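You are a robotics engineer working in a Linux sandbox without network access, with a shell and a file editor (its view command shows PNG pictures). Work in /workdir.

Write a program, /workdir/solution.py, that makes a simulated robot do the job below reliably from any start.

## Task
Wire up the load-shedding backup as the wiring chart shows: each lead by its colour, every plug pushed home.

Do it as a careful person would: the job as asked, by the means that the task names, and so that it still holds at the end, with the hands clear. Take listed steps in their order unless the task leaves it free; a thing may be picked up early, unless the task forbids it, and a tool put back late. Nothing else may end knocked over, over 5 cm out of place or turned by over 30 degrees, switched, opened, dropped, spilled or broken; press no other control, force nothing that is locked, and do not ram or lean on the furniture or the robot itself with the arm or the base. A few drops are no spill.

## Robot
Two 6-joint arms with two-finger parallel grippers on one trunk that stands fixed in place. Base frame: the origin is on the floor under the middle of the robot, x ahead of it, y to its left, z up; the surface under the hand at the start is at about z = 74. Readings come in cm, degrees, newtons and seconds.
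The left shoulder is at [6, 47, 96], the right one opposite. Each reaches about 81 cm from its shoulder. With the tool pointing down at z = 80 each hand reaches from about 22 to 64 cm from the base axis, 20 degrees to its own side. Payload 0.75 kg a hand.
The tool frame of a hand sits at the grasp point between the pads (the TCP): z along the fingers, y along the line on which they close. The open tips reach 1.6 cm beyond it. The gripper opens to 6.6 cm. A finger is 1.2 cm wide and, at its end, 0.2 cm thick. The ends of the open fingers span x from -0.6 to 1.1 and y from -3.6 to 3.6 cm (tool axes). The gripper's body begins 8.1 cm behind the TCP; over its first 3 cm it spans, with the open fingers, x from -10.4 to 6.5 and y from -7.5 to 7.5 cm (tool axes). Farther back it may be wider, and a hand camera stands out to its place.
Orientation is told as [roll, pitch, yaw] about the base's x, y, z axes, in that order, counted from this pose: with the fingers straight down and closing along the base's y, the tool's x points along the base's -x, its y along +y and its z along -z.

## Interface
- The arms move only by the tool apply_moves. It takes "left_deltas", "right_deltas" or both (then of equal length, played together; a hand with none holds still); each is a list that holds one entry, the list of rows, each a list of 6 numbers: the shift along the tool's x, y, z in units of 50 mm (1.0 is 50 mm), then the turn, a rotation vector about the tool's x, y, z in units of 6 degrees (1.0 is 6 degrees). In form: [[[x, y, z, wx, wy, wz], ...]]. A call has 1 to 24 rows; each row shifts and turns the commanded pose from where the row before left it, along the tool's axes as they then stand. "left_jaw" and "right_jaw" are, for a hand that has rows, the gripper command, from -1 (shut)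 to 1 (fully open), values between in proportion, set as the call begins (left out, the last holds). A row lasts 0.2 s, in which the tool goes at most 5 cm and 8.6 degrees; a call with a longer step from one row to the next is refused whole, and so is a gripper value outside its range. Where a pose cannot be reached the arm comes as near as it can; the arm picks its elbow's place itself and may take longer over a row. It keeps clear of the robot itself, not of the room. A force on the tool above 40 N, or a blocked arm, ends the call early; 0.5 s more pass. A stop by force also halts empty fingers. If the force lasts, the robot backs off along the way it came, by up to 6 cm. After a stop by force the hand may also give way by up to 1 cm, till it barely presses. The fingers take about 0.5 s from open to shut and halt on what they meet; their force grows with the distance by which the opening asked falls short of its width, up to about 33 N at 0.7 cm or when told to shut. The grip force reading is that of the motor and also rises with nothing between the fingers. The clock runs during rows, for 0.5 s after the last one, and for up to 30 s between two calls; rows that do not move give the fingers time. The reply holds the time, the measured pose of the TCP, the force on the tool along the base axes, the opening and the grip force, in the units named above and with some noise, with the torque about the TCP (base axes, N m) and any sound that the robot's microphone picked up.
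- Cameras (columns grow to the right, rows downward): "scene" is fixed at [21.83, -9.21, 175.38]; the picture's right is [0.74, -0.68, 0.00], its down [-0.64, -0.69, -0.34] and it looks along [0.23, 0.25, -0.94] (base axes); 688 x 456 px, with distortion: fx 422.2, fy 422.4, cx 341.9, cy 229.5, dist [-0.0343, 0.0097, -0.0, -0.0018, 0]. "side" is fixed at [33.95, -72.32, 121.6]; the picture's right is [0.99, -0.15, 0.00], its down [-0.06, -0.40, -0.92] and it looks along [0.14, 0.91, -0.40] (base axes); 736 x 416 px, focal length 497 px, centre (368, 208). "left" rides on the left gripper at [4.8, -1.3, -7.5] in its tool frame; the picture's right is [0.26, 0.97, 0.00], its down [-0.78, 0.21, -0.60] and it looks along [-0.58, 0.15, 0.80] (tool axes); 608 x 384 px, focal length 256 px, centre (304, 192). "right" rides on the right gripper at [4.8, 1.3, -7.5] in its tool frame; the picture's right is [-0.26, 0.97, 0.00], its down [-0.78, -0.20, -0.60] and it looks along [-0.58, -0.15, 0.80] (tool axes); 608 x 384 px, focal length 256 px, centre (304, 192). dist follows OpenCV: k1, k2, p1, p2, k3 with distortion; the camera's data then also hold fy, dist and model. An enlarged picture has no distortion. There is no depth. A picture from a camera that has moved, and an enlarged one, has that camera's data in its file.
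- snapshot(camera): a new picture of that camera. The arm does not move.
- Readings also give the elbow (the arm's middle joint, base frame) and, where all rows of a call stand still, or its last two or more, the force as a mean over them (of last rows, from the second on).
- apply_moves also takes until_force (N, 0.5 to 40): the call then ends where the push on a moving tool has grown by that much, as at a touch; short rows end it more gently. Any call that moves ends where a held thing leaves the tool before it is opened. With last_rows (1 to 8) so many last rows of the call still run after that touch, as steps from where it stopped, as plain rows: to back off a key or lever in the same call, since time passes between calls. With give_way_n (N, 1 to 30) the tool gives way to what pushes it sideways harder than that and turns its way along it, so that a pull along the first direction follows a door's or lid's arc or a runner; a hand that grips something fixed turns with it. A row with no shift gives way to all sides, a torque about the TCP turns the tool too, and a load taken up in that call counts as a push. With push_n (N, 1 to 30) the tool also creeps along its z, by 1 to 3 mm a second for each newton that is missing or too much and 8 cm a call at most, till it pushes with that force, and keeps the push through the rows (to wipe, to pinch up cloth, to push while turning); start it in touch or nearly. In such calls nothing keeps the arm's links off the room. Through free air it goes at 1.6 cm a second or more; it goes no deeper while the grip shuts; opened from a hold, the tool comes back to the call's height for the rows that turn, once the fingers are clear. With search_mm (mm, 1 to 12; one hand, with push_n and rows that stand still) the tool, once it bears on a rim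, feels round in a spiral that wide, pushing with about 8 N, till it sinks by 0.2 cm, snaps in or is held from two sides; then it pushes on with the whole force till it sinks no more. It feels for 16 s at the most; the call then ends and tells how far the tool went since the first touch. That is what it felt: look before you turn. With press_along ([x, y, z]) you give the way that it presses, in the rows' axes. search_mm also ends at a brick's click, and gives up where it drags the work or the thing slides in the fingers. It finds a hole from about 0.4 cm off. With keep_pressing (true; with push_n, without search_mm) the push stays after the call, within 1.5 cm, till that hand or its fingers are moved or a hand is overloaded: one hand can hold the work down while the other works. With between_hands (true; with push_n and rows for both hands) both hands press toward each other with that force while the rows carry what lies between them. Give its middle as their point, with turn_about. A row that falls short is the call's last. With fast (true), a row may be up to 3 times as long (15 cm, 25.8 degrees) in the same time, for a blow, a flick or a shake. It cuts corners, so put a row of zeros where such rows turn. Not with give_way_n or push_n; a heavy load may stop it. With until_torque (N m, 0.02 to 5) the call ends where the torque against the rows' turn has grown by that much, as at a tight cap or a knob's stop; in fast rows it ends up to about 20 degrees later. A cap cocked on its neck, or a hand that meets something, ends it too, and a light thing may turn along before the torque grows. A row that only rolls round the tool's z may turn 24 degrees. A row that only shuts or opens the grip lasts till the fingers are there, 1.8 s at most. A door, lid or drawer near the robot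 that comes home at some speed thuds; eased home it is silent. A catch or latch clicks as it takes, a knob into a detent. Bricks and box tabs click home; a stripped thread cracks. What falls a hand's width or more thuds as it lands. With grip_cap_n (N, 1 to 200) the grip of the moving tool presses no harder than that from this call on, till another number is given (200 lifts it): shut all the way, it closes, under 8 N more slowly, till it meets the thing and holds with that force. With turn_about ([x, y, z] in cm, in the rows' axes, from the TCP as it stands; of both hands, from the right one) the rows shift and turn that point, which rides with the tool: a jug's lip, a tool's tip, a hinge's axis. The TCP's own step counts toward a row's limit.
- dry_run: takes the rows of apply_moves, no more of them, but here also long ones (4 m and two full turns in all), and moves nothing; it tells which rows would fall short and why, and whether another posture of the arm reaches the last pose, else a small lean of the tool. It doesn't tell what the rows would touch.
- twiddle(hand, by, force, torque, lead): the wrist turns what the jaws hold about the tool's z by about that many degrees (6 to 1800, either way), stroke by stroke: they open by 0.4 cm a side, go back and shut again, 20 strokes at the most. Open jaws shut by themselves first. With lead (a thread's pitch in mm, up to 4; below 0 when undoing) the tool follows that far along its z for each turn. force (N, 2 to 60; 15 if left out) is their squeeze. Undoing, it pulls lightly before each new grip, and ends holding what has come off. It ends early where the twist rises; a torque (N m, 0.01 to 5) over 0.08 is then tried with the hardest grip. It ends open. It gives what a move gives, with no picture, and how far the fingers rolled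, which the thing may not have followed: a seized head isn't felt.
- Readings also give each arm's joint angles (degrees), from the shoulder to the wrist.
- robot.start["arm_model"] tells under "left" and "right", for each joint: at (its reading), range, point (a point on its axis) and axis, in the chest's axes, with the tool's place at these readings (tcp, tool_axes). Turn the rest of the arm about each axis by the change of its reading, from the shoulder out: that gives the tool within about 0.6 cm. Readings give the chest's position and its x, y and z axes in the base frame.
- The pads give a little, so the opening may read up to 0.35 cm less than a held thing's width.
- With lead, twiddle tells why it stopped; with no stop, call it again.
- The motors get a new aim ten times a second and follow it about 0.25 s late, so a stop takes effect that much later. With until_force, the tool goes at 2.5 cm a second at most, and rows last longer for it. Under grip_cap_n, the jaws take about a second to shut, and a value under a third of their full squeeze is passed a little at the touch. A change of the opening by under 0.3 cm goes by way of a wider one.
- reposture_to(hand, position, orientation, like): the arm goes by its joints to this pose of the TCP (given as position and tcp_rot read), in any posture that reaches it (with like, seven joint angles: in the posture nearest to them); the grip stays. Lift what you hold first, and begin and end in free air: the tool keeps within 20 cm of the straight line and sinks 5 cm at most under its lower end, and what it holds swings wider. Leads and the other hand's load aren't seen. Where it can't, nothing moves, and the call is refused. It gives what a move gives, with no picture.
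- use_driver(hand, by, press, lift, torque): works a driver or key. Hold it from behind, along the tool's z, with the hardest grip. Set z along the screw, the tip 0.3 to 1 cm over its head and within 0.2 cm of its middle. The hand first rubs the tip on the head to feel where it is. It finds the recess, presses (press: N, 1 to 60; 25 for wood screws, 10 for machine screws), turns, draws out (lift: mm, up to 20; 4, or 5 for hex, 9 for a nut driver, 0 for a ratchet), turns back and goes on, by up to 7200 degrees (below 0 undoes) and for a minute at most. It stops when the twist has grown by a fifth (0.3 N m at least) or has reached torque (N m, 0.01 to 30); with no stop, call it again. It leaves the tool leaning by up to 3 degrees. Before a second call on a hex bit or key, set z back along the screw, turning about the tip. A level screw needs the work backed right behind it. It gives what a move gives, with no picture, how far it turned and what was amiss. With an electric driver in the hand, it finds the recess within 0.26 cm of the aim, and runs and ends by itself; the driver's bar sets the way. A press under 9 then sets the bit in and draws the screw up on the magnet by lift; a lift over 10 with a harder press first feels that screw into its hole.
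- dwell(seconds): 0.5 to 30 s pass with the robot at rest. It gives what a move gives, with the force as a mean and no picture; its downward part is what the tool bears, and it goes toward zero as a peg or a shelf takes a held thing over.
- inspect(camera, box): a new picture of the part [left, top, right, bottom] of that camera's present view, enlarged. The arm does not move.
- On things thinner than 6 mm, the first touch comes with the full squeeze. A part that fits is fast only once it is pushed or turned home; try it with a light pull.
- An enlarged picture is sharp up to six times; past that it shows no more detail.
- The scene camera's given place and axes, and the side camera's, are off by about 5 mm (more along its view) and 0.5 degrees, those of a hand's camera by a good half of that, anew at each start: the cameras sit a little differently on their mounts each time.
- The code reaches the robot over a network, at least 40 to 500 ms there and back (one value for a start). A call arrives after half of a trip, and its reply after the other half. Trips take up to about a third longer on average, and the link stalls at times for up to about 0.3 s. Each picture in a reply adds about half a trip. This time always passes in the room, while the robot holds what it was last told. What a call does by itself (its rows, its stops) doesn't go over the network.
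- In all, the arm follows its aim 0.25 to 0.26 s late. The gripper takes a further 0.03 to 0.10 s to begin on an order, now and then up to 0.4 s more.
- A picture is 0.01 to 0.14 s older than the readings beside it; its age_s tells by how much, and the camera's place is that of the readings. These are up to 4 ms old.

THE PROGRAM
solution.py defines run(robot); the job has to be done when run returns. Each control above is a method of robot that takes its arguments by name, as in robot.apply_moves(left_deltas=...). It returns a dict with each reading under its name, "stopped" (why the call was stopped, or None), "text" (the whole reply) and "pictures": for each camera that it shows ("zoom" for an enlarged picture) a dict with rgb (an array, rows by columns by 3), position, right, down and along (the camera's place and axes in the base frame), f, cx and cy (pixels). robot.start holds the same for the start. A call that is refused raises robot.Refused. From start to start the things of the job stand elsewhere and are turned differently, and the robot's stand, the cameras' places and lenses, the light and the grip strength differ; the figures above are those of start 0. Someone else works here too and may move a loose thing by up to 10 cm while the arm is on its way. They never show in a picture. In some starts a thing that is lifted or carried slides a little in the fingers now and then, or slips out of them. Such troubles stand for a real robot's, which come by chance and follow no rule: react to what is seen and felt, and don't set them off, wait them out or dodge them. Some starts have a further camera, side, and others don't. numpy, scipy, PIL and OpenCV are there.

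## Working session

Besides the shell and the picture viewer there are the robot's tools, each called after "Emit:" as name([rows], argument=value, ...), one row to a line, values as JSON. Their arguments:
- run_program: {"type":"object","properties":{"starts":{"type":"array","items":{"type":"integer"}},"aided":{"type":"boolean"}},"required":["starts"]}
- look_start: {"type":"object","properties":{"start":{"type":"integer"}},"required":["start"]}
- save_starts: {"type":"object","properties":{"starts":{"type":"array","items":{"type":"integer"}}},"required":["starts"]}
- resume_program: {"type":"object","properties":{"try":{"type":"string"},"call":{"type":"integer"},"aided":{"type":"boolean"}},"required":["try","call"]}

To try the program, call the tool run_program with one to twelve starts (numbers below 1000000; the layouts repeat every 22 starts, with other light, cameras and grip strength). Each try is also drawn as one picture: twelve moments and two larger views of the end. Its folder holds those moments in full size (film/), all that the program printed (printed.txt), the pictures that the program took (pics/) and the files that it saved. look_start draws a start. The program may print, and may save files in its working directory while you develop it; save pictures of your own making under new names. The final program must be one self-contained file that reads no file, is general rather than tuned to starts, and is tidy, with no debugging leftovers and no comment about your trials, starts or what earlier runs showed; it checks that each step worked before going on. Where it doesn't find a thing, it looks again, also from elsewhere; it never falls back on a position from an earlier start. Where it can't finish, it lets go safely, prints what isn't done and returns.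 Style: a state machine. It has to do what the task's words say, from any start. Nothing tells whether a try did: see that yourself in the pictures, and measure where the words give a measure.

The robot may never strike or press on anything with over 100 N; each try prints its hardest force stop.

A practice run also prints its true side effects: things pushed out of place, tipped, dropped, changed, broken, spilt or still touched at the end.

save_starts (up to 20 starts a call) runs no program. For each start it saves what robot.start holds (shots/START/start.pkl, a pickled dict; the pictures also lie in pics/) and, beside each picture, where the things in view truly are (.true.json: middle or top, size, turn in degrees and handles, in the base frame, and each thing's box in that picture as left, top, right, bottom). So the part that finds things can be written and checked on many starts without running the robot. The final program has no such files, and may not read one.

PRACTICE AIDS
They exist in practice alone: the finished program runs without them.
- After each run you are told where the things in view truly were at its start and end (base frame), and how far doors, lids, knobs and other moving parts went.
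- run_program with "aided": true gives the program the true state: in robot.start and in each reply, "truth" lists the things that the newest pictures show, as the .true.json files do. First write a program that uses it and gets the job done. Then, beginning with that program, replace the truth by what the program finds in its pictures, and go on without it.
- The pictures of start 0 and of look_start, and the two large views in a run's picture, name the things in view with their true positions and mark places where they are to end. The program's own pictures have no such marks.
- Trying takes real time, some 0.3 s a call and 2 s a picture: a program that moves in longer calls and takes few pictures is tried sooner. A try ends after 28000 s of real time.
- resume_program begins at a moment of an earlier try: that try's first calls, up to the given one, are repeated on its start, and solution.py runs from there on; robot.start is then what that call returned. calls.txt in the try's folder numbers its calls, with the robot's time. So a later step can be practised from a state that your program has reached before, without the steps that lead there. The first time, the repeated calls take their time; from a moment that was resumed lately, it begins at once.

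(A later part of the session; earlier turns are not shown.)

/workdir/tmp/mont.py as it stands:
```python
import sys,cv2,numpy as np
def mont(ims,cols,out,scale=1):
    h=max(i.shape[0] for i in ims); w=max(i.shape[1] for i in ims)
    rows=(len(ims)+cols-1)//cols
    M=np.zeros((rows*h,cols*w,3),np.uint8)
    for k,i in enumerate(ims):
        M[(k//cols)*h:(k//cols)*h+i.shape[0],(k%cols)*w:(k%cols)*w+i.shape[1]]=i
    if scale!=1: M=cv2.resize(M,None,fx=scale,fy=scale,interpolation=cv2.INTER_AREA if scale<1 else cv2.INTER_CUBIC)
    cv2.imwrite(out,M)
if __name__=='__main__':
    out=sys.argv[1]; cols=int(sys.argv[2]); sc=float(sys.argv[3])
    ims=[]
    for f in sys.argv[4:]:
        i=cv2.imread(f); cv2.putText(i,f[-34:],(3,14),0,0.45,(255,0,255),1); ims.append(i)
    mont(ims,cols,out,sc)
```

View /workdir/tmp/m1.png

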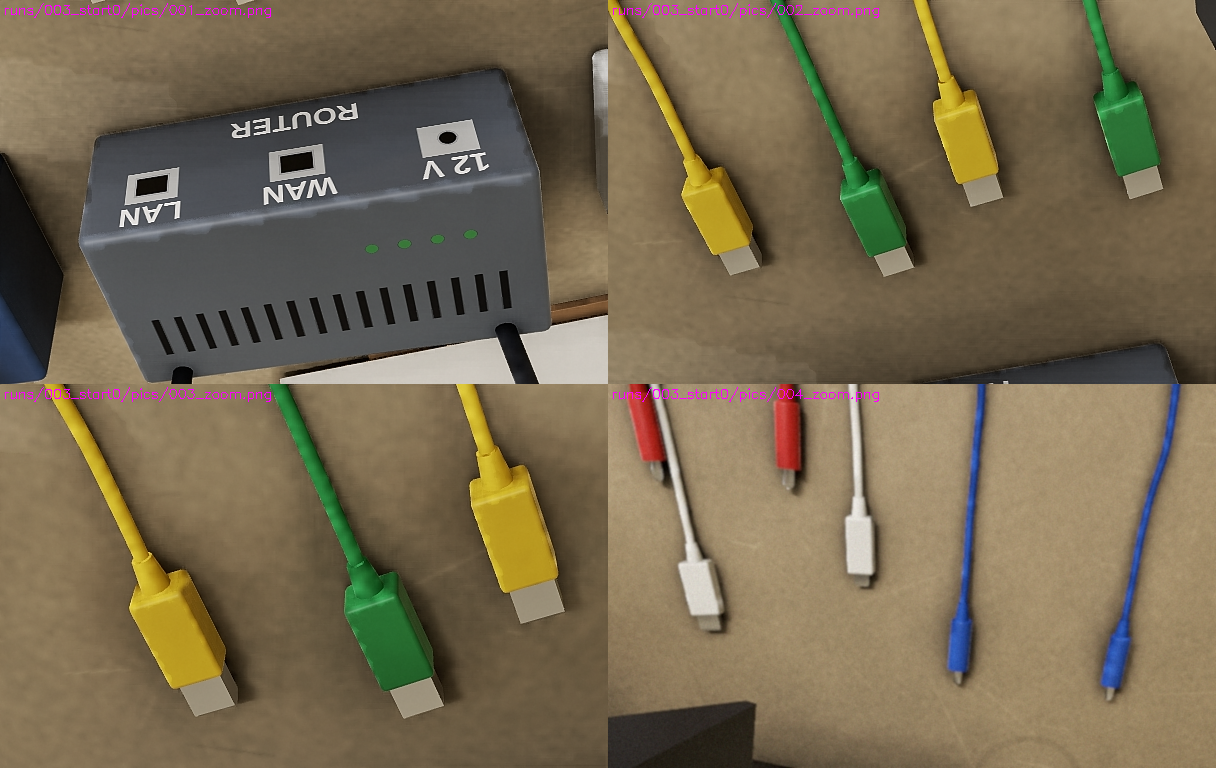

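```bash
cd /workdir; cat > tmp/pnp0.py <<'E'
import json,pickle,glob,numpy as np,cv2
from scipy.spatial.transform import Rotation as Rot
from scipy.optimize import least_squares
for s in range(24):
    d=pickle.load(open(f'shots/{s}/start.pkl','rb'))
    for c in ['left','right']:
        p=d['pictures'][c]
        th=[t for t in json.load(open(f'shots/{s}/pics/000_{c}.true.json'))['things'] if 'plug' in t['name'] and 'box' in t]
        th=[t for t in th if t['box'][0]>2 and t['box'][1]>2 and t['box'][2]<605 and t['box'][3]<380]
        if len(th)<3: continue
        P=np.array([t['centre'] for t in th]); uv=np.array([[(t['box'][0]+t['box'][2])/2,(t['box'][1]+t['box'][3])/2] for t in th])
        R=np.array([p['right'],p['down'],p['along']]).T
        def res(x):
            Q=(P-p['position'])@(Rot.from_rotvec(x).as_matrix()@R)
            return (Q[:,:2]/Q[:,2:]*p['f']+[p['cx'],p['cy']]-uv).ravel()
        r=least_squares(res,np.zeros(3),loss='soft_l1')
        print(s,c,len(th),np.degrees(r.x).round(1),np.abs(res(r.x)).mean().round(1),np.abs(res(0*r.x)).mean().round(1),p['f'])
E
python3 tmp/pnp0.py
```

```text
0 left 6 [-3.   1.  -2.8] 0.5 20.3 255.9
0 right 5 [0.3 0.5 0.6] 0.4 2.8 255.9
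1 left 8 [-2.3  1.4  2.8] 1.1 6.0 255.9
1 right 8 [-0.1  0.3 -0.5] 1.3 1.7 255.9
2 left 7 [-2.6  2.   1.7] 1.3 10.1 255.9
2 right 8 [1.2 2.2 0.3] 1.5 8.1 255.9
3 left 5 [-1.   0.8 -3.6] 0.5 13.7 255.9
3 right 8 [ 0.2  0.9 -2.4] 0.4 5.3 255.9
4 left 6 [-0.2 -0.4 -0.1] 0.9 1.9 255.9
4 right 10 [ 4.4  2.9 -1.6] 1.3 17.9 255.9
5 left 6 [ 2.8  0.2 -3.6] 1.8 7.8 255.9
5 right 8 [ 0.6 -1.3 -1.7] 0.6 4.5 255.9
6 left 6 [-2.9 -0.4 -0.9] 1.6 9.6 255.9
6 right 6 [-2.2 -2.1 -0.8] 1.4 12.8 255.9
7 left 7 [1.2 1.  2.7] 1.2 8.2 255.9
7 right 9 [ 0.3  1.7 -1.1] 0.6 4.3 255.9
8 left 7 [ 0.6 -0.6 -1.9] 0.5 2.6 255.9
8 right 8 [-3.3 -0.8  2.1] 0.8 9.8 255.9
9 left 6 [ 0.1 -1.4  0.3] 0.6 4.5 255.9
9 right 6 [0.  0.1 1. ] 1.5 2.7 255.9
10 left 6 [-0.1 -0.4 -1.6] 0.6 3.3 255.9
10 right 9 [-3.8 -0.1  0.4] 1.7 12.5 255.9
11 left 8 [ 2.4 -2.1  1.7] 0.5 16.1 255.9
11 right 8 [-0.8  0.1 -2.4] 2.0 8.1 255.9
12 left 5 [ 4.6 -1.9 -0.9] 1.0 18.3 255.9
12 right 5 [ 1.1 -0.9  0.4] 1.5 5.4 255.9
13 left 6 [ 1.5 -3.5 -0.5] 0.8 10.0 255.9
13 right 6 [-1.  -1.3  2.2] 0.8 5.5 255.9
14 left 8 [ 0.9  0.7 -0.6] 1.2 3.7 255.9
14 right 6 [-1.5 -2.  -0.4] 1.0 8.6 255.9
15 left 8 [-0.3 -0.9 -5. ] 0.6 10.7 255.9
15 right 8 [ 1.4  0.8 -2.7] 0.6 3.9 255.9
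16 left 6 [2.1 2.  0.6] 1.0 10.3 255.9
16 right 8 [-1.2 -1.5 -0.5] 2.2 8.4 255.9
17 left 5 [ 3.  -1.6 -2.3] 1.7 8.7 255.9
17 right 7 [ 2.9  0.4 -2.6] 1.5 8.4 255.9
18 left 7 [-2.4 -0.3  2.5] 0.7 7.9 255.9
18 right 6 [4.1 1.2 1.4] 0.6 17.9 255.9
19 left 6 [-0.6 -1.5  0.3] 0.4 5.4 255.9
19 right 8 [ 2.3 -1.2 -0.5] 1.0 8.5 255.9
20 left 6 [-2.1  0.   6. ] 0.5 5.7 255.9
20 right 5 [ 0.9  2.  -2. ] 1.4 6.6 255.9
21 right 6 [ 0.8 -0.7 -0. ] 0.5 3.7 255.9
22 left 8 [-2.7  1.2 -1.4] 1.2 13.4 255.9
22 right 6 [ 0.6  0.6 -0.5] 1.5 2.7 255.9
23 left 7 [-2.   1.9  3.5] 1.3 4.8 255.9
23 right 7 [-0.4  1.  -0.9] 1.2 3.9 255.9
```

```bash
cd /workdir; cat > lib0.py <<'E'
import numpy as np, json, pickle, os
from scipy.spatial.transform import Rotation as Rot
R0=np.diag([-1.,1,-1])
def rpy(a): return Rot.from_euler('xyz',a,degrees=True).as_matrix()@R0
def to_rpy(R): return Rot.from_matrix(R@R0).as_euler('xyz',degrees=True)
class Arm:
    def __init__(s,robot,side):
        s.r=robot; s.side=side; s.read(robot.start); s.cp=s.p.copy(); s.cR=s.R.copy()
    def read(s,r):
        s.last=r
        s.p=np.array(r[s.side+'_position']); s.R=rpy(r[s.side+'_tcp_rot']); s.w=r[s.side+'_gripper_width']
    def rows(s,p,R,step=3.,ang=7.,n=None):
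        rv=Rot.from_matrix(s.cR.T@R).as_rotvec()
        n=n or max(1,int(np.ceil(max(np.linalg.norm(p-s.cp)/step,np.degrees(np.linalg.norm(rv))/ang))))
        rows=[]; Rk=s.cR.copy()
        for k in range(n):
            rows.append(list(Rk.T@(p-s.cp)/n/5)+list(np.degrees(rv)/n/6))
            Rk=Rk@Rot.from_rotvec(rv/n).as_matrix()
        return [[float(v) for v in r] for r in rows]
    def go(s,p,R=None,jaw=None,step=3.,ang=7.,hold=0,n=None,**kw):
        p=np.array(p,float); R=s.cR if R is None else R
        rows=s.rows(p,R,step,ang,n)+[[0.]*6]*hold
        while rows:
            a={s.side+'_deltas':[rows[:24]]}; rows=rows[24:]
            if jaw is not None: a[s.side+'_jaw']=jaw
            r=s.r.apply_moves(**a,**kw); s.read(r)
            if r['stopped']: print('STOP',r['stopped']); break
        s.cp=p; s.cR=R
        return r
    def show(s,tag=''):
        r=s.last
        print(tag,s.side,'t',r['time_s'],'p',s.p,'err',(s.p-s.cp).round(2),'rot',r[s.side+'_tcp_rot'],'rerr',np.degrees(Rot.from_matrix(s.R@s.cR.T).as_rotvec()).round(1),'F',r[s.side+'_contact_force'],'w',s.w,'g',r[s.side+'_grasp_force'])
    def extra(s):
        for l in s.last['text'].split('\n'):
            if not l.startswith(('left_','right_','chest','time_s')): print('   >',l)
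E
cat > solution.py <<'E'
import sys,os
sys.path.insert(0,'/workdir')
from lib0 import *
def run(robot):
    print(os.getcwd())
    A=Arm(robot,'right')
    A.go([42,-12,90],rpy([0,-30,0])); A.show('go'); A.extra()
    for i in range(2):
        A.go(A.cp); A.show('hold')
    for ax in range(3):
        for d in [0.1]*6+[-0.1]*8+[0.5,0.5,-0.5,-0.5]:
            v=np.zeros(3); v[ax]=d
            A.go(A.cp+v); A.show(f'{ax} {d}')
E
```

```text
(no output)
```

Emit:
run_program(starts=[0], aided=true)

```text
start 0: the program ran to its end; ended at 61 s after 57 calls; force stops 0; side effects: none; picture: runs/004_start0/film.png
truly, at the start (base frame, cm): blue lead middle [36.6, 37.5, 74.2]; blue plug middle [47.6, 43.4, 74.6], turned -83.0 degrees; blue plug middle [48.7, 34.3, 74.6], turned -83.0 degrees; white lead middle [35.6, 20.7, 74.2]; white plug middle [44.6, 27.9, 74.4], turned -81.0 degrees; white plug middle [48.9, 19.3, 74.5], turned -75.0 degrees; red lead middle [29.7, 18.4, 74.3]; red plug middle [40.6, 23.7, 74.6], turned -85.0 degrees; red plug middle [41.7, 16.6, 74.6], turned -77.0 degrees; green lead middle [38.1, -7.3, 74.3]; green plug middle [49.1, -1.1, 74.6], turned -82.0 degrees; green plug middle [50.4, -10.2, 74.6], turned -82.0 degrees; yellow lead middle [36.9, -12.3, 74.3]; yellow plug middle [48.2, -6.5, 74.6], turned -84.0 degrees; yellow plug middle [49.1, -15.6, 74.6], turned -84.0 degrees
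truly, at the end (base frame, cm): blue lead middle [36.6, 37.5, 74.2]; blue plug middle [47.6, 43.4, 74.6], turned -83.0 degrees; blue plug middle [48.7, 34.3, 74.6], turned -83.0 degrees; white lead middle [35.6, 20.7, 74.2]; white plug middle [44.6, 27.9, 74.4], turned -81.0 degrees; white plug middle [48.9, 19.3, 74.5], turned -75.0 degrees; red lead middle [29.7, 18.4, 74.3]; red plug middle [40.6, 23.7, 74.6], turned -85.0 degrees; red plug middle [41.7, 16.6, 74.6], turned -77.0 degrees; green lead middle [38.1, -7.3, 74.3]; green plug middle [49.1, -1.1, 74.6], turned -82.0 degrees; green plug middle [50.4, -10.2, 74.6], turned -82.0 degrees; yellow lead middle [36.9, -12.3, 74.3]; yellow plug middle [48.2, -6.5, 74.6], turned -84.0 degrees; yellow plug middle [49.1, -15.6, 74.6], turned -84.0 degrees
[-0.3  0.5 -0.2] F [1.2, 1.5, -1.6] w 6.6 g 0.0
2 0.1 right t 44.0 p [ 41.68 -12.12  89.36] err [-0.12  0.08 -0.84] rot [-0.5, -29.5, 0.2] rerr [-0.4  0.5 -0. ] F [1.5, 2.5, -0.9] w 6.6 g 0.0
2 0.1 right t 45.1 p [ 41.67 -12.13  89.36] err [-0.13  0.07 -0.94] rot [-0.5, -29.4, 0.2] rerr [-0.4  0.6 -0. ] F [2.3, 2.1, -1.5] w 6.6 g 0.1
2 0.1 right t 46.1 p [ 41.65 -12.15  89.37] err [-0.15  0.05 -1.03] rot [-0.6, -29.4, 0.3] rerr [-0.5  0.6  0. ] F [1.4, 1.7, -1.6] w 6.6 g 0.0
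2 0.1 right t 47.1 p [ 41.65 -12.19  89.45] err [-0.15  0.01 -1.05] rot [-0.6, -29.3, 0.3] rerr [-0.5  0.7  0. ] F [1.2, 2.4, -2.5] w 6.6 g 0.1
2 0.1 right t 48.2 p [ 41.63 -12.22  89.55] err [-0.17 -0.02 -1.05] rot [-0.6, -29.4, 0.3] rerr [-0.5  0.6  0. ] F [2.3, 2.5, -1.8] w 6.6 g 0.1
2 -0.1 right t 49.3 p [ 41.63 -12.23  89.57] err [-0.17 -0.03 -0.93] rot [-0.6, -29.3, 0.4] rerr [-0.5  0.7  0.1] F [-0.3, 0.8, -1.6] w 6.6 g 0.0
2 -0.1 right t 50.3 p [ 41.63 -12.23  89.6 ] err [-0.17 -0.03 -0.8 ] rot [-0.6, -29.3, 0.3] rerr [-0.5  0.7  0. ] F [1.0, 0.6, -1.2] w 6.6 g 0.0
2 -0.1 right t 51.4 p [ 41.65 -12.22  89.62] err [-0.15 -0.02 -0.68] rot [-0.5, -29.4, 0.2] rerr [-0.4  0.6 -0. ] F [1.9, 1.9, -1.5] w 6.6 g 0.0
2 -0.1 right t 52.4 p [ 41.66 -12.22  89.64] err [-0.14 -0.02 -0.56] rot [-0.5, -29.4, 0.1] rerr [-0.4  0.6 -0.1] F [1.7, 2.1, -1.1] w 6.6 g 0.0
2 -0.1 right t 53.5 p [ 41.7  -12.18  89.67] err [-0.1   0.02 -0.43] rot [-0.3, -29.5, 0.0] rerr [-0.3  0.5 -0.1] F [1.2, 2.4, 0.1] w 6.6 g 0.1
2 -0.1 right t 54.5 p [ 41.71 -12.16  89.68] err [-0.09  0.04 -0.32] rot [-0.1, -29.6, -0.1] rerr [-0.1  0.4 -0.1] F [1.6, 2.0, 0.3] w 6.6 g 0.0
2 -0.1 right t 55.6 p [ 41.72 -12.13  89.68] err [-0.08  0.07 -0.22] rot [0.0, -29.7, 0.0] rerr [0.  0.3 0. ] F [1.5, 2.3, 0.6] w 6.6 g 0.2
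2 -0.1 right t 56.6 p [ 41.74 -12.12  89.68] err [-0.06  0.08 -0.12] rot [0.0, -29.7, -0.1] rerr [ 0.   0.3 -0.1] F [2.1, 2.6, 0.3] w 6.6 g 0.2
2 0.5 right t 57.7 p [ 41.7  -12.16  89.66] err [-0.1   0.04 -0.64] rot [-0.1, -29.6, 0.1] rerr [-0.1  0.4  0.1] F [1.4, 2.1, -0.2] w 6.6 g 0.0
2 0.5 right t 58.7 p [ 41.58 -12.33  89.59] err [-0.22 -0.13 -1.21] rot [-0.9, -29.2, 0.5] rerr [-0.8  0.8  0.1] F [-0.3, 0.4, -1.8] w 6.6 g 0.0
2 -0.5 right t 59.8 p [ 41.61 -12.33  89.64] err [-0.19 -0.13 -0.66] rot [-0.8, -29.3, 0.3] rerr [-0.7  0.7 -0.1] F [0.2, 1.3, 0.4] w 6.6 g 0.0
2 -0.5 right t 60.8 p [ 41.76 -12.12  89.75] err [-0.04  0.08 -0.05] rot [0.0, -29.7, -0.2] rerr [ 0.   0.3 -0.2] F [-0.9, 1.3, 0.9] w 6.6 g 0.0
```

```bash
cd /workdir; cut -c1-170 runs/004_start0/printed.txt | head -42
```

```text
/workdir/runs/004_start0
go right t 1.7 p [ 41.5  -11.94  88.98] err [-0.5   0.06 -1.02] rot [-0.8, -29.0, 0.2] rerr [-0.7  1.  -0.2] F [2.7, 3.5, -1.2] w 6.6 g 0.0
   > right joints allow a turn about the tool's z of: [100.0, -240.0]
hold right t 2.8 p [ 41.6  -11.97  89.01] err [-0.4   0.03 -0.99] rot [-0.8, -29.2, 0.4] rerr [-0.7  0.8  0. ] F [2.0, 3.4, -0.7] w 6.6 g 0.0
hold right t 3.8 p [ 41.6  -11.99  89.01] err [-0.4   0.01 -0.99] rot [-0.7, -29.2, 0.4] rerr [-0.6  0.8  0.1] F [1.8, 4.3, -0.8] w 6.6 g 0.1
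0 0.1 right t 4.9 p [ 41.64 -12.04  89.02] err [-0.46 -0.04 -0.98] rot [-0.7, -29.3, 0.3] rerr [-0.6  0.7 -0. ] F [0.4, 1.1, -1.6] w 6.6 g 0.1
0 0.1 right t 5.9 p [ 41.79 -12.18  89.06] err [-0.41 -0.18 -0.94] rot [-0.8, -29.3, 0.3] rerr [-0.7  0.7 -0.1] F [0.1, 0.0, -2.0] w 6.6 g 0.0
0 0.1 right t 7.0 p [ 41.92 -12.21  89.12] err [-0.38 -0.21 -0.88] rot [-0.8, -29.3, 0.4] rerr [-0.7  0.7  0. ] F [-1.4, -1.0, -1.6] w 6.6 g 0.0
0 0.1 right t 8.0 p [ 42.09 -12.21  89.27] err [-0.31 -0.21 -0.73] rot [-0.6, -29.4, 0.3] rerr [-0.5  0.6  0. ] F [-0.9, -0.8, -0.9] w 6.6 g 0.1
0 0.1 right t 9.1 p [ 42.14 -12.16  89.35] err [-0.36 -0.16 -0.65] rot [-0.5, -29.4, 0.2] rerr [-0.4  0.6 -0. ] F [-1.8, -1.2, -1.0] w 6.6 g 0.0
0 0.1 right t 10.1 p [ 42.28 -12.16  89.46] err [-0.32 -0.16 -0.54] rot [-0.4, -29.5, 0.2] rerr [-0.3  0.5  0. ] F [-1.2, -2.2, -1.5] w 6.6 g 0.0
0 -0.1 right t 11.2 p [ 42.3  -12.15  89.5 ] err [-0.2  -0.15 -0.5 ] rot [-0.4, -29.5, 0.2] rerr [-0.3  0.5  0. ] F [-0.4, -1.1, -1.0] w 6.6 g 0.2
0 -0.1 right t 12.2 p [ 42.31 -12.14  89.52] err [-0.09 -0.14 -0.48] rot [-0.3, -29.6, 0.2] rerr [-0.3  0.4  0.1] F [-0.7, -1.0, -0.8] w 6.6 g 0.0
0 -0.1 right t 13.3 p [ 42.32 -12.12  89.54] err [ 0.02 -0.12 -0.46] rot [-0.3, -29.6, 0.2] rerr [-0.3  0.4  0.1] F [1.2, 0.6, -0.3] w 6.6 g 0.0
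0 -0.1 right t 14.3 p [ 42.28 -12.07  89.55] err [ 0.08 -0.07 -0.45] rot [-0.2, -29.6, 0.0] rerr [-0.2  0.4 -0.1] F [0.9, 2.1, -0.6] w 6.6 g 0.0
0 -0.1 right t 15.4 p [ 42.19 -11.99  89.53] err [ 0.09  0.01 -0.47] rot [-0.1, -29.6, -0.1] rerr [-0.1  0.4 -0.1] F [1.9, 2.3, -1.2] w 6.6 g 0.1
0 -0.1 right t 16.4 p [ 42.11 -12.1   89.4 ] err [ 0.11 -0.1  -0.6 ] rot [-0.3, -29.5, 0.0] rerr [-0.3  0.5 -0.1] F [2.2, 2.5, -0.4] w 6.6 g 0.1
0 -0.1 right t 17.5 p [ 41.98 -12.06  89.37] err [ 0.08 -0.06 -0.63] rot [-0.3, -29.5, -0.1] rerr [-0.3  0.5 -0.2] F [2.7, 2.9, -0.7] w 6.6 g 0.0
0 -0.1 right t 18.5 p [ 41.86 -12.04  89.33] err [ 0.06 -0.04 -0.67] rot [-0.3, -29.5, -0.1] rerr [-0.3  0.5 -0.2] F [2.9, 3.0, -0.1] w 6.6 g 0.1
0 0.5 right t 19.6 p [ 41.91 -12.09  89.34] err [-0.39 -0.09 -0.66] rot [-0.5, -29.4, 0.3] rerr [-0.4  0.6  0.1] F [-1.2, -1.7, -2.0] w 6.6 g 0.1
0 0.5 right t 20.6 p [ 42.47 -12.19  89.7 ] err [-0.33 -0.19 -0.3 ] rot [-0.2, -29.6, 0.1] rerr [-0.2  0.4  0. ] F [-1.0, -2.5, -1.1] w 6.6 g 0.0
0 -0.5 right t 21.7 p [ 42.43 -12.08  89.72] err [ 0.13 -0.08 -0.28] rot [0.0, -29.7, -0.2] rerr [ 0.   0.3 -0.2] F [1.8, 1.4, 0.0] w 6.6 g 0.0
0 -0.5 right t 22.8 p [ 41.91 -12.05  89.38] err [ 0.11 -0.05 -0.62] rot [-0.3, -29.5, -0.1] rerr [-0.3  0.5 -0.2] F [2.9, 3.8, 0.3] w 6.6 g 0.0
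1 0.1 right t 23.8 p [ 41.8  -11.95  89.38] err [ 0.   -0.05 -0.62] rot [-0.2, -29.5, 0.0] rerr [-0.2  0.5 -0.1] F [2.3, 1.9, -1.7] w 6.6 g 0.0
1 0.1 right t 24.9 p [ 41.73 -11.89  89.39] err [-0.07 -0.09 -0.61] rot [-0.2, -29.5, 0.0] rerr [-0.2  0.5 -0.1] F [1.0, 0.3, -1.2] w 6.6 g 0.0
1 0.1 right t 25.9 p [ 41.72 -11.88  89.41] err [-0.08 -0.18 -0.59] rot [-0.2, -29.5, 0.0] rerr [-0.2  0.5 -0.1] F [0.3, 0.1, -0.8] w 6.6 g 0.0
1 0.1 right t 27.0 p [ 41.65 -11.86  89.42] err [-0.15 -0.26 -0.58] rot [-0.4, -29.5, 0.1] rerr [-0.3  0.5 -0.1] F [-1.1, -1.3, -2.5] w 6.6 g 0.1
1 0.1 right t 28.0 p [ 41.67 -11.79  89.52] err [-0.13 -0.29 -0.48] rot [-0.3, -29.6, 0.1] rerr [-0.3  0.4 -0. ] F [-1.3, -2.5, -0.8] w 6.6 g 0.0
1 0.1 right t 29.1 p [ 41.7  -11.69  89.67] err [-0.1  -0.29 -0.33] rot [-0.2, -29.7, 0.0] rerr [-0.2  0.3 -0.1] F [-0.4, -3.0, -0.8] w 6.6 g 0.0
1 -0.1 right t 30.1 p [ 41.7  -11.63  89.75] err [-0.1  -0.13 -0.25] rot [-0.1, -29.7, 0.0] rerr [-0.1  0.3 -0. ] F [-0.1, -1.7, -0.8] w 6.6 g 0.1
1 -0.1 right t 31.2 p [ 41.7  -11.62  89.77] err [-0.1  -0.02 -0.23] rot [-0.1, -29.7, -0.1] rerr [-0.1  0.3 -0.1] F [0.5, -0.5, -0.8] w 6.6 g 0.1
1 -0.1 right t 32.3 p [ 41.7  -11.62  89.77] err [-0.1   0.08 -0.23] rot [0.0, -29.7, -0.1] rerr [ 0.   0.3 -0.1] F [1.2, 1.7, -0.3] w 6.6 g 0.1
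1 -0.1 right t 33.3 p [ 41.7  -11.63  89.77] err [-0.1   0.17 -0.23] rot [-0.1, -29.7, -0.1] rerr [-0.1  0.3 -0.1] F [2.5, 3.6, 0.4] w 6.6 g 0.0
1 -0.1 right t 34.4 p [ 41.68 -11.66  89.74] err [-0.12  0.24 -0.26] rot [-0.1, -29.7, 0.0] rerr [-0.1  0.3 -0. ] F [1.9, 3.2, 0.7] w 6.6 g 0.1
1 -0.1 right t 35.4 p [ 41.69 -11.76  89.66] err [-0.11  0.24 -0.34] rot [-0.2, -29.6, -0.1] rerr [-0.2  0.4 -0.2] F [1.9, 2.9, -0.4] w 6.6 g 0.0
1 -0.1 right t 36.5 p [ 41.62 -11.9   89.42] err [-0.18  0.2  -0.58] rot [-0.3, -29.5, 0.1] rerr [-0.3  0.5 -0. ] F [1.4, 3.1, -0.5] w 6.6 g 0.2
1 -0.1 right t 37.5 p [ 41.63 -12.01  89.35] err [-0.17  0.19 -0.65] rot [-0.4, -29.4, 0.1] rerr [-0.3  0.6 -0.1] F [2.3, 3.4, -0.2] w 6.6 g 0.0
1 0.5 right t 38.6 p [ 41.6  -11.99  89.36] err [-0.2  -0.29 -0.64] rot [-0.4, -29.4, 0.1] rerr [-0.3  0.6 -0.1] F [-1.2, -2.0, -1.9] w 6.6 g 0.0
1 0.5 right t 39.6 p [ 41.71 -11.47  89.98] err [-0.09 -0.27 -0.02] rot [0.2, -29.9, -0.1] rerr [ 0.2  0.1 -0. ] F [-2.5, -3.6, -1.0] w 6.6 g 0.1
1 -0.5 right t 40.7 p [ 41.71 -11.45  90.  ] err [-0.09  0.25  0.  ] rot [0.2, -29.9, -0.1] rerr [ 0.2  0.1 -0. ] F [1.8, 1.9, 0.7] w 6.6 g 0.0
1 -0.5 right t 41.8 p [ 41.69 -12.    89.44] err [-0.11  0.2  -0.56] rot [-0.3, -29.5, 0.0] rerr [-0.3  0.5 -0.1] F [2.3, 2.9, 0.1] w 6.6 g 0.0
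2 0.1 right t 42.8 p [ 41.64 -12.06  89.35] err [-0.16  0.14 -0.75] rot [-0.4, -29.5, 0.0] rerr [-0.3  0.5 -0.2] F [1.2, 1.5, -1.6] w 6.6 g 0.0
```

```bash
cd /workdir; cat > tmp/ortho.py <<'E'
import pickle,numpy as np,cv2,sys
sys.path.insert(0,'tmp')
from mont import mont
def ortho(p,z,x0=15,x1=80,y0=-60,y1=60,s=6):
    ys=np.arange(y1,y0,-1/s); xs=np.arange(x1,x0,-1/s)
    X,Y=np.meshgrid(xs,ys,indexing='ij')
    P=np.stack([X,Y,np.full_like(X,z)],-1)-p['position']
    Q=P@np.array([p['right'],p['down'],p['along']]).T
    a,b=Q[...,0]/Q[...,2],Q[...,1]/Q[...,2]
    if 'dist' in p:
        k1,k2,p1,p2,k3=p['dist']; r=a*a+b*b; g=1+k1*r+k2*r*r
        a,b=a*g+2*p1*a*b+p2*(r+2*a*a),b*g+p1*(r+2*b*b)+2*p2*a*b
    im=cv2.remap(np.ascontiguousarray(p['rgb'][...,::-1]),(a*p['f']+p['cx']).astype('f4'),(b*p.get('fy',p['f'])+p['cy']).astype('f4'),cv2.INTER_LINEAR)
    for x in range(20,x1,10):
        cv2.line(im,(0,(x1-x)*s),(im.shape[1],(x1-x)*s),(255,255,0),1); cv2.putText(im,str(x),(0,(x1-x)*s-2),0,.4,(255,255,0))
    for y in range(-50,y1,10):
        cv2.line(im,((y1-y)*s,0),((y1-y)*s,8),(255,255,0),1); cv2.putText(im,str(y),((y1-y)*s,20),0,.4,(255,0,0))
    return im
if __name__=='__main__':
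    ims=[]
    for s in [0,3,9,15,16,21]:
        d=pickle.load(open(f'shots/{s}/start.pkl','rb'))
        ims.append(ortho(d['pictures']['scene'],74))
    mont(ims,2,'tmp/m1.png')
E
python3 tmp/ortho.py
```

```text
(no output)
```

View /workdir/tmp/m1.png

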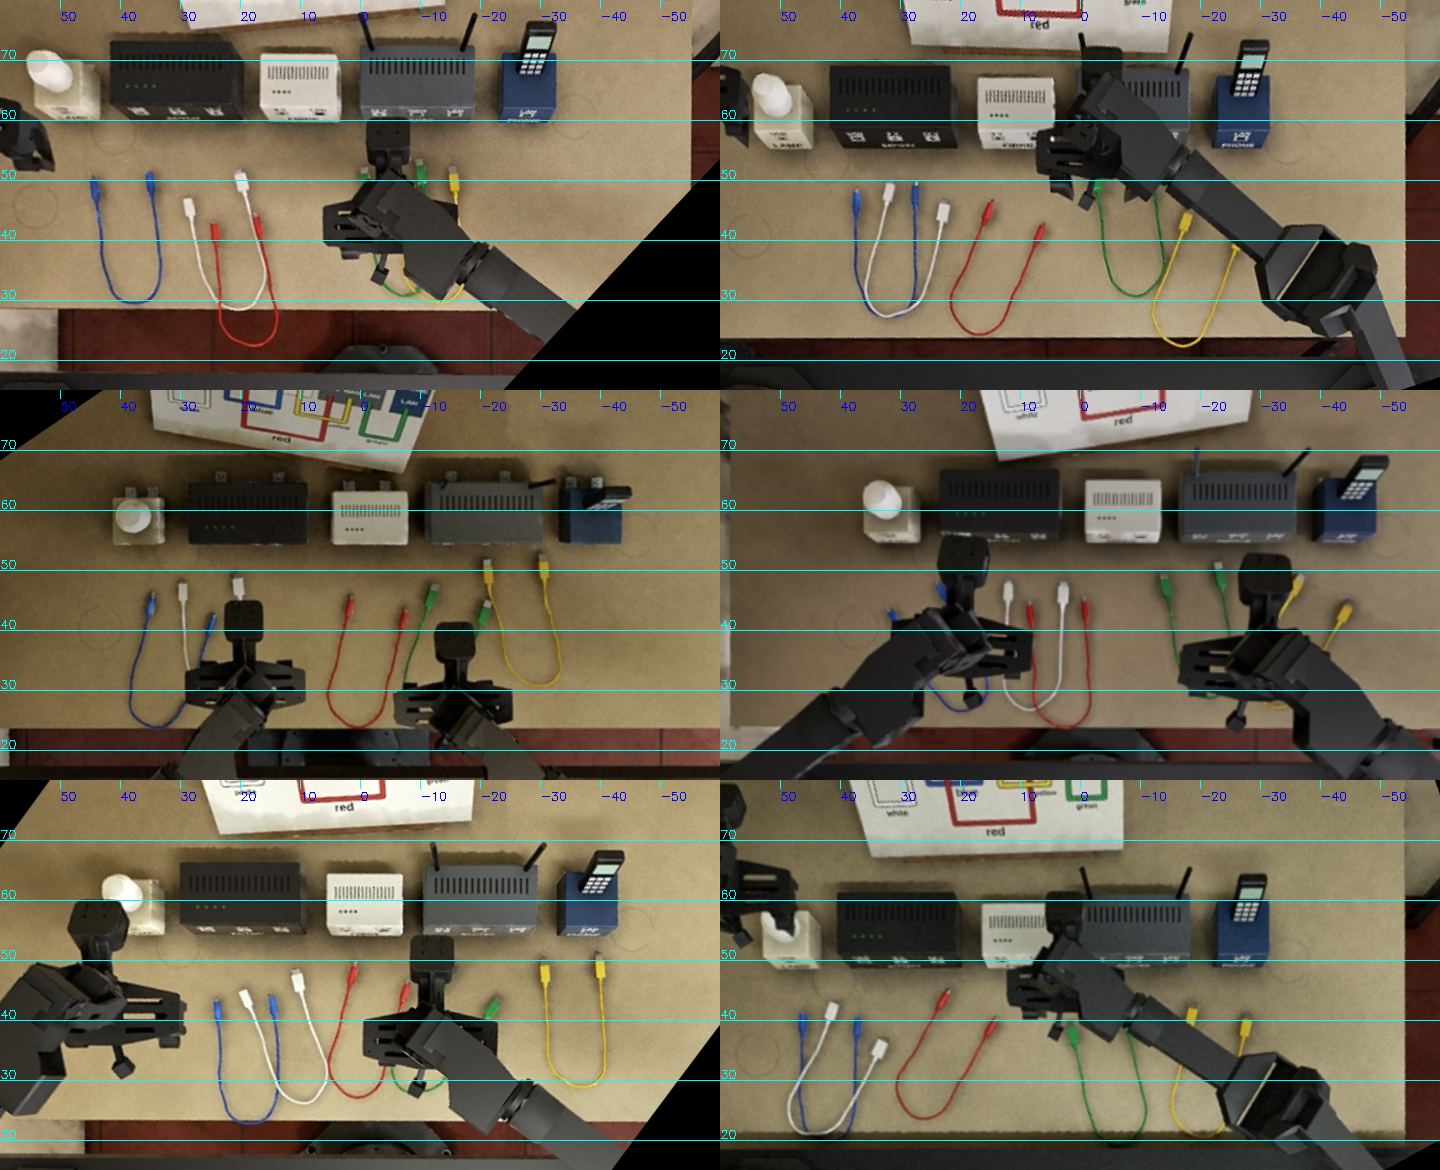

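```bash
cd /workdir; cat >> lib0.py <<'E'
    def settle(s,p,R,tol=0.15,n=4,**kw):
        p=np.array(p,float)
        s.go(p+[0,0,0.5],R,**kw)
        for i in range(n):
            e=p-s.p
            if np.linalg.norm(e)<tol: break
            s.go(s.cp+e,R)
def project(pic,P):
    Q=(np.asarray(P,float)-pic['position'])@np.array([pic['right'],pic['down'],pic['along']]).T
    return Q[...,:2]/Q[...,2:]*pic['f']+[pic['cx'],pic['cy']]
def zoom(robot,cam,uv,k):
    w,h=608/k,384/k
    l=float(np.clip(uv[0]-w/2,0,608-w)); t=float(np.clip(uv[1]-h/2,0,384-h))
    return robot.inspect(camera=cam,box=[l,t,l+w,t+h])['pictures']['zoom']
def cam_of(A):
    sg=1 if A.side=='right' else -1
    pos=A.p+A.R@np.array([4.8,1.3*sg,-7.5])
    return dict(position=pos,right=A.R@np.array([-.26*sg,.966,0]),down=A.R@np.array([-.776,-.205*sg,-.597]),along=A.R@np.array([-.577,-.154*sg,.802]),f=255.9,cx=304,cy=192)
E
cat > solution.py <<'E'
import sys,os
sys.path.insert(0,'/workdir')
from lib0 import *
def run(robot):
    A=Arm(robot,'right'); B=Arm(robot,'left')
    for y,x in [(-27.5,52),(-15.5,52),(-9,50),(-4,48)]:
        A.go([x,y,82],rpy([0,-35,0])); A.show('go')
        robot.snapshot(camera='right')
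        zoom(robot,'right',project(cam_of(A),[59.5,y,77.5]),3)
    A.go([40,-20,90],rpy([0,-30,0]))
    for y,x in [(47.5,52),(36,52),(30,52),(23,52),(12.5,52),(7,50)]:
        B.go([x,y,82],rpy([0,-35,0])); B.show('go')
        robot.snapshot(camera='left')
        zoom(robot,'left',project(cam_of(B),[59.5,y,77.5]),3)
    B.go([40,30,95],rpy([0,-30,0]))
    c=np.array([50.4,-10.2,74.6]); R=rpy([0,-30,8])
    tcp=c-R[:,2]*1.0+[0,0,0.2]
    A.settle(tcp+[0,0,4],R,jaw=0.0); A.show('above')
    robot.snapshot(camera='right'); zoom(robot,'right',project(cam_of(A),c),3)
    A.settle(tcp,R); A.show('down')
    robot.snapshot(camera='right'); zoom(robot,'right',project(cam_of(A),c),3)
    A.go(A.cp,jaw=-1); A.show('shut'); A.extra()
    robot.snapshot(camera='right'); zoom(robot,'right',project(cam_of(A),c),3)
    robot.inspect(camera='side',box=[340,250,500,340])
    A.settle([53,-15.5,77.5+.9],rpy([0,-30,0])); A.show('lift')
    robot.snapshot(camera='right'); zoom(robot,'right',project(cam_of(A),A.p+[2,0,-1]),3)
    robot.inspect(camera='side',box=[360,240,540,350])
    print(robot.dwell(seconds=.5)['truth'])
E
```

```text
(no output)
```

Emit:
run_program(starts=[0], aided=true)

```text
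start 0: the program ran to its end; ended at 55 s after 56 calls; force stops 1, the hardest at 40 N; side effects: none; picture: runs/005_start0/film.png
truly, at the start (base frame, cm): blue lead middle [36.6, 37.5, 74.2]; blue plug middle [47.6, 43.4, 74.6], turned -83.0 degrees; blue plug middle [48.7, 34.3, 74.6], turned -83.0 degrees; white lead middle [35.6, 20.7, 74.2]; white plug middle [44.6, 27.9, 74.4], turned -81.0 degrees; white plug middle [48.9, 19.3, 74.5], turned -75.0 degrees; red lead middle [29.7, 18.4, 74.3]; red plug middle [40.6, 23.7, 74.6], turned -85.0 degrees; red plug middle [41.7, 16.6, 74.6], turned -77.0 degrees; green lead middle [38.1, -7.3, 74.3]; green plug middle [49.1, -1.1, 74.6], turned -82.0 degrees; green plug middle [50.4, -10.2, 74.6], turned -82.0 degrees; yellow lead middle [36.9, -12.3, 74.3]; yellow plug middle [48.2, -6.5, 74.6], turned -84.0 degrees; yellow plug middle [49.1, -15.6, 74.6], turned -84.0 degrees
truly, at the end (base frame, cm): blue lead middle [36.6, 37.5, 74.2]; blue plug middle [47.6, 43.4, 74.6], turned -83.0 degrees; blue plug middle [48.7, 34.3, 74.6], turned -83.0 degrees; white lead middle [35.6, 20.7, 74.2]; white plug middle [44.6, 27.9, 74.4], turned -81.0 degrees; white plug middle [48.9, 19.3, 74.5], turned -75.0 degrees; red lead middle [29.7, 18.4, 74.3]; red plug middle [40.6, 23.7, 74.6], turned -85.0 degrees; red plug middle [41.7, 16.6, 74.6], turned -77.0 degrees; green lead middle [38.4, -7.7, 74.3]; green plug middle [49.1, -1.1, 74.6], turned -82.0 degrees; green plug middle [51.0, -13.1, 74.6], turned -98.0 degrees; yellow lead middle [36.9, -12.3, 74.3]; yellow plug middle [48.2, -6.5, 74.6], turned -84.0 degrees; yellow plug middle [49.1, -15.6, 74.6], turned -84.0 degrees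; wiring chart middle [84.7, 7.7, 87.3], turned -84.0 degrees
e readings are from after the stop); the commanded pose is now the measured one
lift right t 52.4 p [ 53.09 -15.58  78.5 ] err [0.74 0.43 2.73] rot [1.6, -31.6, -1.1] rerr [ 1.4 -1.6 -0.3] F [1.1, -0.2, 0.9] w 2.32 g 0.1
[{'name': 'blue lead', 'centre': [36.6, 37.5, 74.2], 'corners': [[29.8, 39.8, 74.2], [30.2, 33.9, 74.2], [46.6, 34.0, 74.6], [45.5, 43.2, 74.6]], 'top_z': 74.6}, {'name': 'blue plug', 'centre': [47.6, 43.4, 74.6], 'size': [1.2, 1.2, 4.6], 'yaw': -83.0, 'tilt': 90, 'foot_top_z': [74.0, 75.2]}, {'name': 'blue plug', 'centre': [48.7, 34.3, 74.6], 'size': [1.2, 1.2, 4.6], 'yaw': -83.0, 'tilt': 90, 'foot_top_z': [74.0, 75.2]}, {'name': 'white lead', 'centre': [35.6, 20.7, 74.2], 'corners': [[28.7, 22.4, 74.2], [29.4, 17.0, 74.2], [46.8, 18.7, 74.5], [42.7, 27.6, 74.4]], 'top_z': 74.5}, {'name': 'white plug', 'centre': [44.6, 27.9, 74.4], 'size': [1.4, 0.9, 4.4], 'yaw': -81.0, 'tilt': 90, 'foot_top_z': [74.0, 74.9]}, {'name': 'white plug', 'centre': [48.9, 19.3, 74.5], 'size': [1.7, 1.0, 4.6], 'yaw': -75.0, 'tilt': 90, 'foot_top_z': [74.0, 75.0]}, {'name': 'red lead', 'centre': [29.7, 18.4, 74.3], 'corners': [[23.2, 20.8, 74.2], [23.7, 14.4, 73.9], [39.6, 16.2, 74.6], [38.4, 23.5, 74.6]], 'top_z': 74.6}, {'name': 'red plug', 'centre': [40.6, 23.7, 74.6], 'size': [1.2, 1.2, 4.6], 'yaw': -85.0, 'tilt': 90, 'foot_top_z': [73.9, 75.3]}, {'name': 'red plug', 'centre': [41.7, 16.6, 74.6], 'size': [1.2, 1.2, 4.6], 'yaw': -77.0, 'tilt': 90, 'foot_top_z': [74.0, 75.2]}, {'name': 'green lead', 'centre': [38.4, -7.7, 74.3], 'corners': [[31.7, -4.9, 74.4], [33.2, -11.4, 74.5], [48.7, -12.8, 74.6], [46.8, -1.4, 74.6]], 'top_z': 74.6}, {'name': 'green plug', 'centre': [49.1, -1.1, 74.6], 'size': [1.5, 1.3, 5.0],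 'yaw': -82.0, 'tilt': 90, 'foot_top_z': [74.0, 75.3]}, {'name': 'green plug', 'centre': [51.0, -13.1, 74.6], 'size': [1.5, 1.3, 5.0], 'yaw': -98.0, 'tilt': 90, 'foot_top_z': [74.0, 75.3]}, {'name': 'yellow lead', 'centre': [36.9, -12.3, 74.3], 'corners': [[30.7, -9.7, 74.2], [30.7, -16.2, 74.2], [46.8, -15.9, 74.6], [45.9, -6.7, 74.6]], 'top_z': 74.6}, {'name': 'yellow plug', 'centre': [48.2, -6.5, 74.6], 'size': [1.5, 1.3, 5.0], 'yaw': -84.0, 'tilt': 90, 'foot_top_z': [74.0, 75.3]}, {'name': 'yellow plug', 'centre': [49.1, -15.6, 74.6], 'size': [1.5, 1.3, 5.0], 'yaw': -84.0, 'tilt': 90, 'foot_top_z': [74.0, 75.3]}, {'name': 'wiring chart', 'centre': [84.7, 7.7, 87.3], 'size': [42.0, 19.0, 26.6], 'yaw': -84.0, 'tilt': 0, 'foot_top_z': [74.0, 100.6]}]
```

```bash
cd /workdir; cut -c1-250 runs/005_start0/printed.txt; ls runs/005_start0/pics/*.png | xargs -n1 basename | tr '\n' ' '; Z=$(ls runs/005_start0/pics/*zoom.png); python3 tmp/mont.py tmp/m1.png 3 1 $(echo "$Z" | head -10) runs/005_start0/pics/002_right.png runs/005_start0/pics/015_left.png
```

```text
go right t 2.9 p [ 52.08 -27.16  82.77] err [0.08 0.34 0.77] rot [1.4, -35.4, -1.0] rerr [ 1.1 -0.4 -0.2] F [0.7, 0.0, 0.9] w 6.6 g 0.0
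go right t 5.6 p [ 51.91 -15.77  82.37] err [-0.09 -0.27  0.37] rot [1.0, -34.9, -0.6] rerr [ 0.8  0.1 -0. ] F [-3.4, -3.2, 1.4] w 6.6 g 0.0
go right t 8.1 p [49.95 -9.38 82.3 ] err [-0.05 -0.38  0.3 ] rot [0.6, -35.0, -0.2] rerr [ 0.5 -0.   0.1] F [-3.1, -4.3, 0.0] w 6.6 g 0.1
go right t 10.4 p [47.98 -4.11 82.34] err [-0.02 -0.11  0.34] rot [0.5, -35.0, 0.0] rerr [ 0.4 -0.   0.3] F [-3.9, -4.4, 0.2] w 6.6 g 0.0
go left t 16.7 p [52.32 47.33 82.7 ] err [ 0.32 -0.17  0.7 ] rot [-0.4, -35.6, 0.0] rerr [-0.3 -0.6 -0.2] F [-0.1, 0.1, 1.1] w 6.6 g 0.0
go left t 19.6 p [51.92 36.1  82.14] err [-0.08  0.1   0.14] rot [-0.4, -35.1, 0.4] rerr [-0.3 -0.1  0.2] F [-2.9, 1.5, 1.3] w 6.6 g 0.0
go left t 22.0 p [51.89 30.3  82.28] err [-0.11  0.3   0.28] rot [0.0, -35.3, -0.1] rerr [-0.  -0.3 -0.1] F [-4.0, 1.6, 1.0] w 6.6 g 0.0
go left t 24.5 p [51.95 23.28 82.29] err [-0.05  0.28  0.29] rot [0.1, -35.3, -0.1] rerr [ 0.1 -0.3 -0. ] F [-2.4, 3.1, 1.4] w 6.6 g 0.1
go left t 27.2 p [52.08 12.81 82.35] err [0.08 0.31 0.35] rot [0.2, -35.4, 0.1] rerr [ 0.2 -0.4  0.2] F [-3.4, 3.5, 0.6] w 6.6 g 0.1
go left t 29.4 p [50.25  7.34 82.22] err [0.25 0.34 0.22] rot [0.5, -35.4, -0.4] rerr [ 0.4 -0.4 -0.1] F [-5.1, 4.9, 0.5] w 6.6 g 0.1
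above right t 36.4 p [ 49.87 -10.33  79.61] err [-0.34  0.06  0.52] rot [0.1, -29.7, 8.1] rerr [0.  0.3 0.1] F [-2.8, -3.1, 1.5] w 3.3 g 0.0
down right t 42.8 p [ 50.09 -10.01  75.93] err [0.4  0.37 1.76] rot [0.7, -30.9, 7.4] rerr [ 0.7 -0.8 -0.2] F [-9.6, -5.3, 16.3] w 3.36 g 2.4
STOP stopped in row 1 (right hand): the force on the tool passed its limit at 40 N (the readings are from after the stop); the commanded pose is now the measured one
shut right t 45.1 p [ 50.24 -10.05  75.94] err [0.55 0.33 1.77] rot [0.9, -31.2, 7.6] rerr [ 0.9 -1.1  0.1] F [0.4, 0.4, 0.9] w 2.32 g 0.1
   > right joints allow a turn about the tool's z of: [100.0, -240.0]
   > stops so far: 1, the hardest at 40 N
   > stopped in row 1 (right hand): the force on the tool passed its limit at 40 N (the readings are from after the stop); the commanded pose is now the measured one
lift right t 52.4 p [ 53.09 -15.58  78.5 ] err [0.74 0.43 2.73] rot [1.6, -31.6, -1.1] rerr [ 1.4 -1.6 -0.3] F [1.1, -0.2, 0.9] w 2.32 g 0.1
[{'name': 'blue lead', 'centre': [36.6, 37.5, 74.2], 'corners': [[29.8, 39.8, 74.2], [30.2, 33.9, 74.2], [46.6, 34.0, 74.6], [45.5, 43.2, 74.6]], 'top_z': 74.6}, {'name': 'blue plug', 'centre': [47.6, 43.4, 74.6], 'size': [1.2, 1.2, 4.6], 'yaw': -83.
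000_left.png 000_right.png 000_scene.png 000_side.png 002_right.png 003_zoom.png 006_right.png 007_zoom.png 009_right.png 010_zoom.png 012_right.png 014_zoom.png 018_left.png 019_zoom.png 021_left.png 022_zoom.png 025_left.png 026_zoom.png 028_left.png 029_zoom.png 032_left.png 033_zoom.png 035_left.png 036_zoom.png 041_right.png 042_zoom.png 049_right.png 050_zoom.png 053_right.png 054_zoom.png 055_zoom.png 062_right.png 063_zoom.png 064_zoom.png [ WARN:0@0.081] global loadsave.cpp:275 findDecoder imread_('runs/005_start0/pics/015_left.png'): can't open/read file: check file path/integrity
Traceback (most recent call last):
  File "/workdir/tmp/mont.py", line 15, in <module>
    mont(ims,cols,out,sc)
    ~~~~^^^^^^^^^^^^^^^^^
  File "/workdir/tmp/mont.py", line 3, in mont
    h=max(i.shape[0] for i in ims); w=max(i.shape[1] for i in ims)
  File "/workdir/tmp/mont.py", line 3, in <genexpr>
    h=max(i.shape[0] for i in ims); w=max(i.shape[1] for i in ims)
          ^^^^^^^
AttributeError: 'NoneType' object has no attribute 'shape'
```

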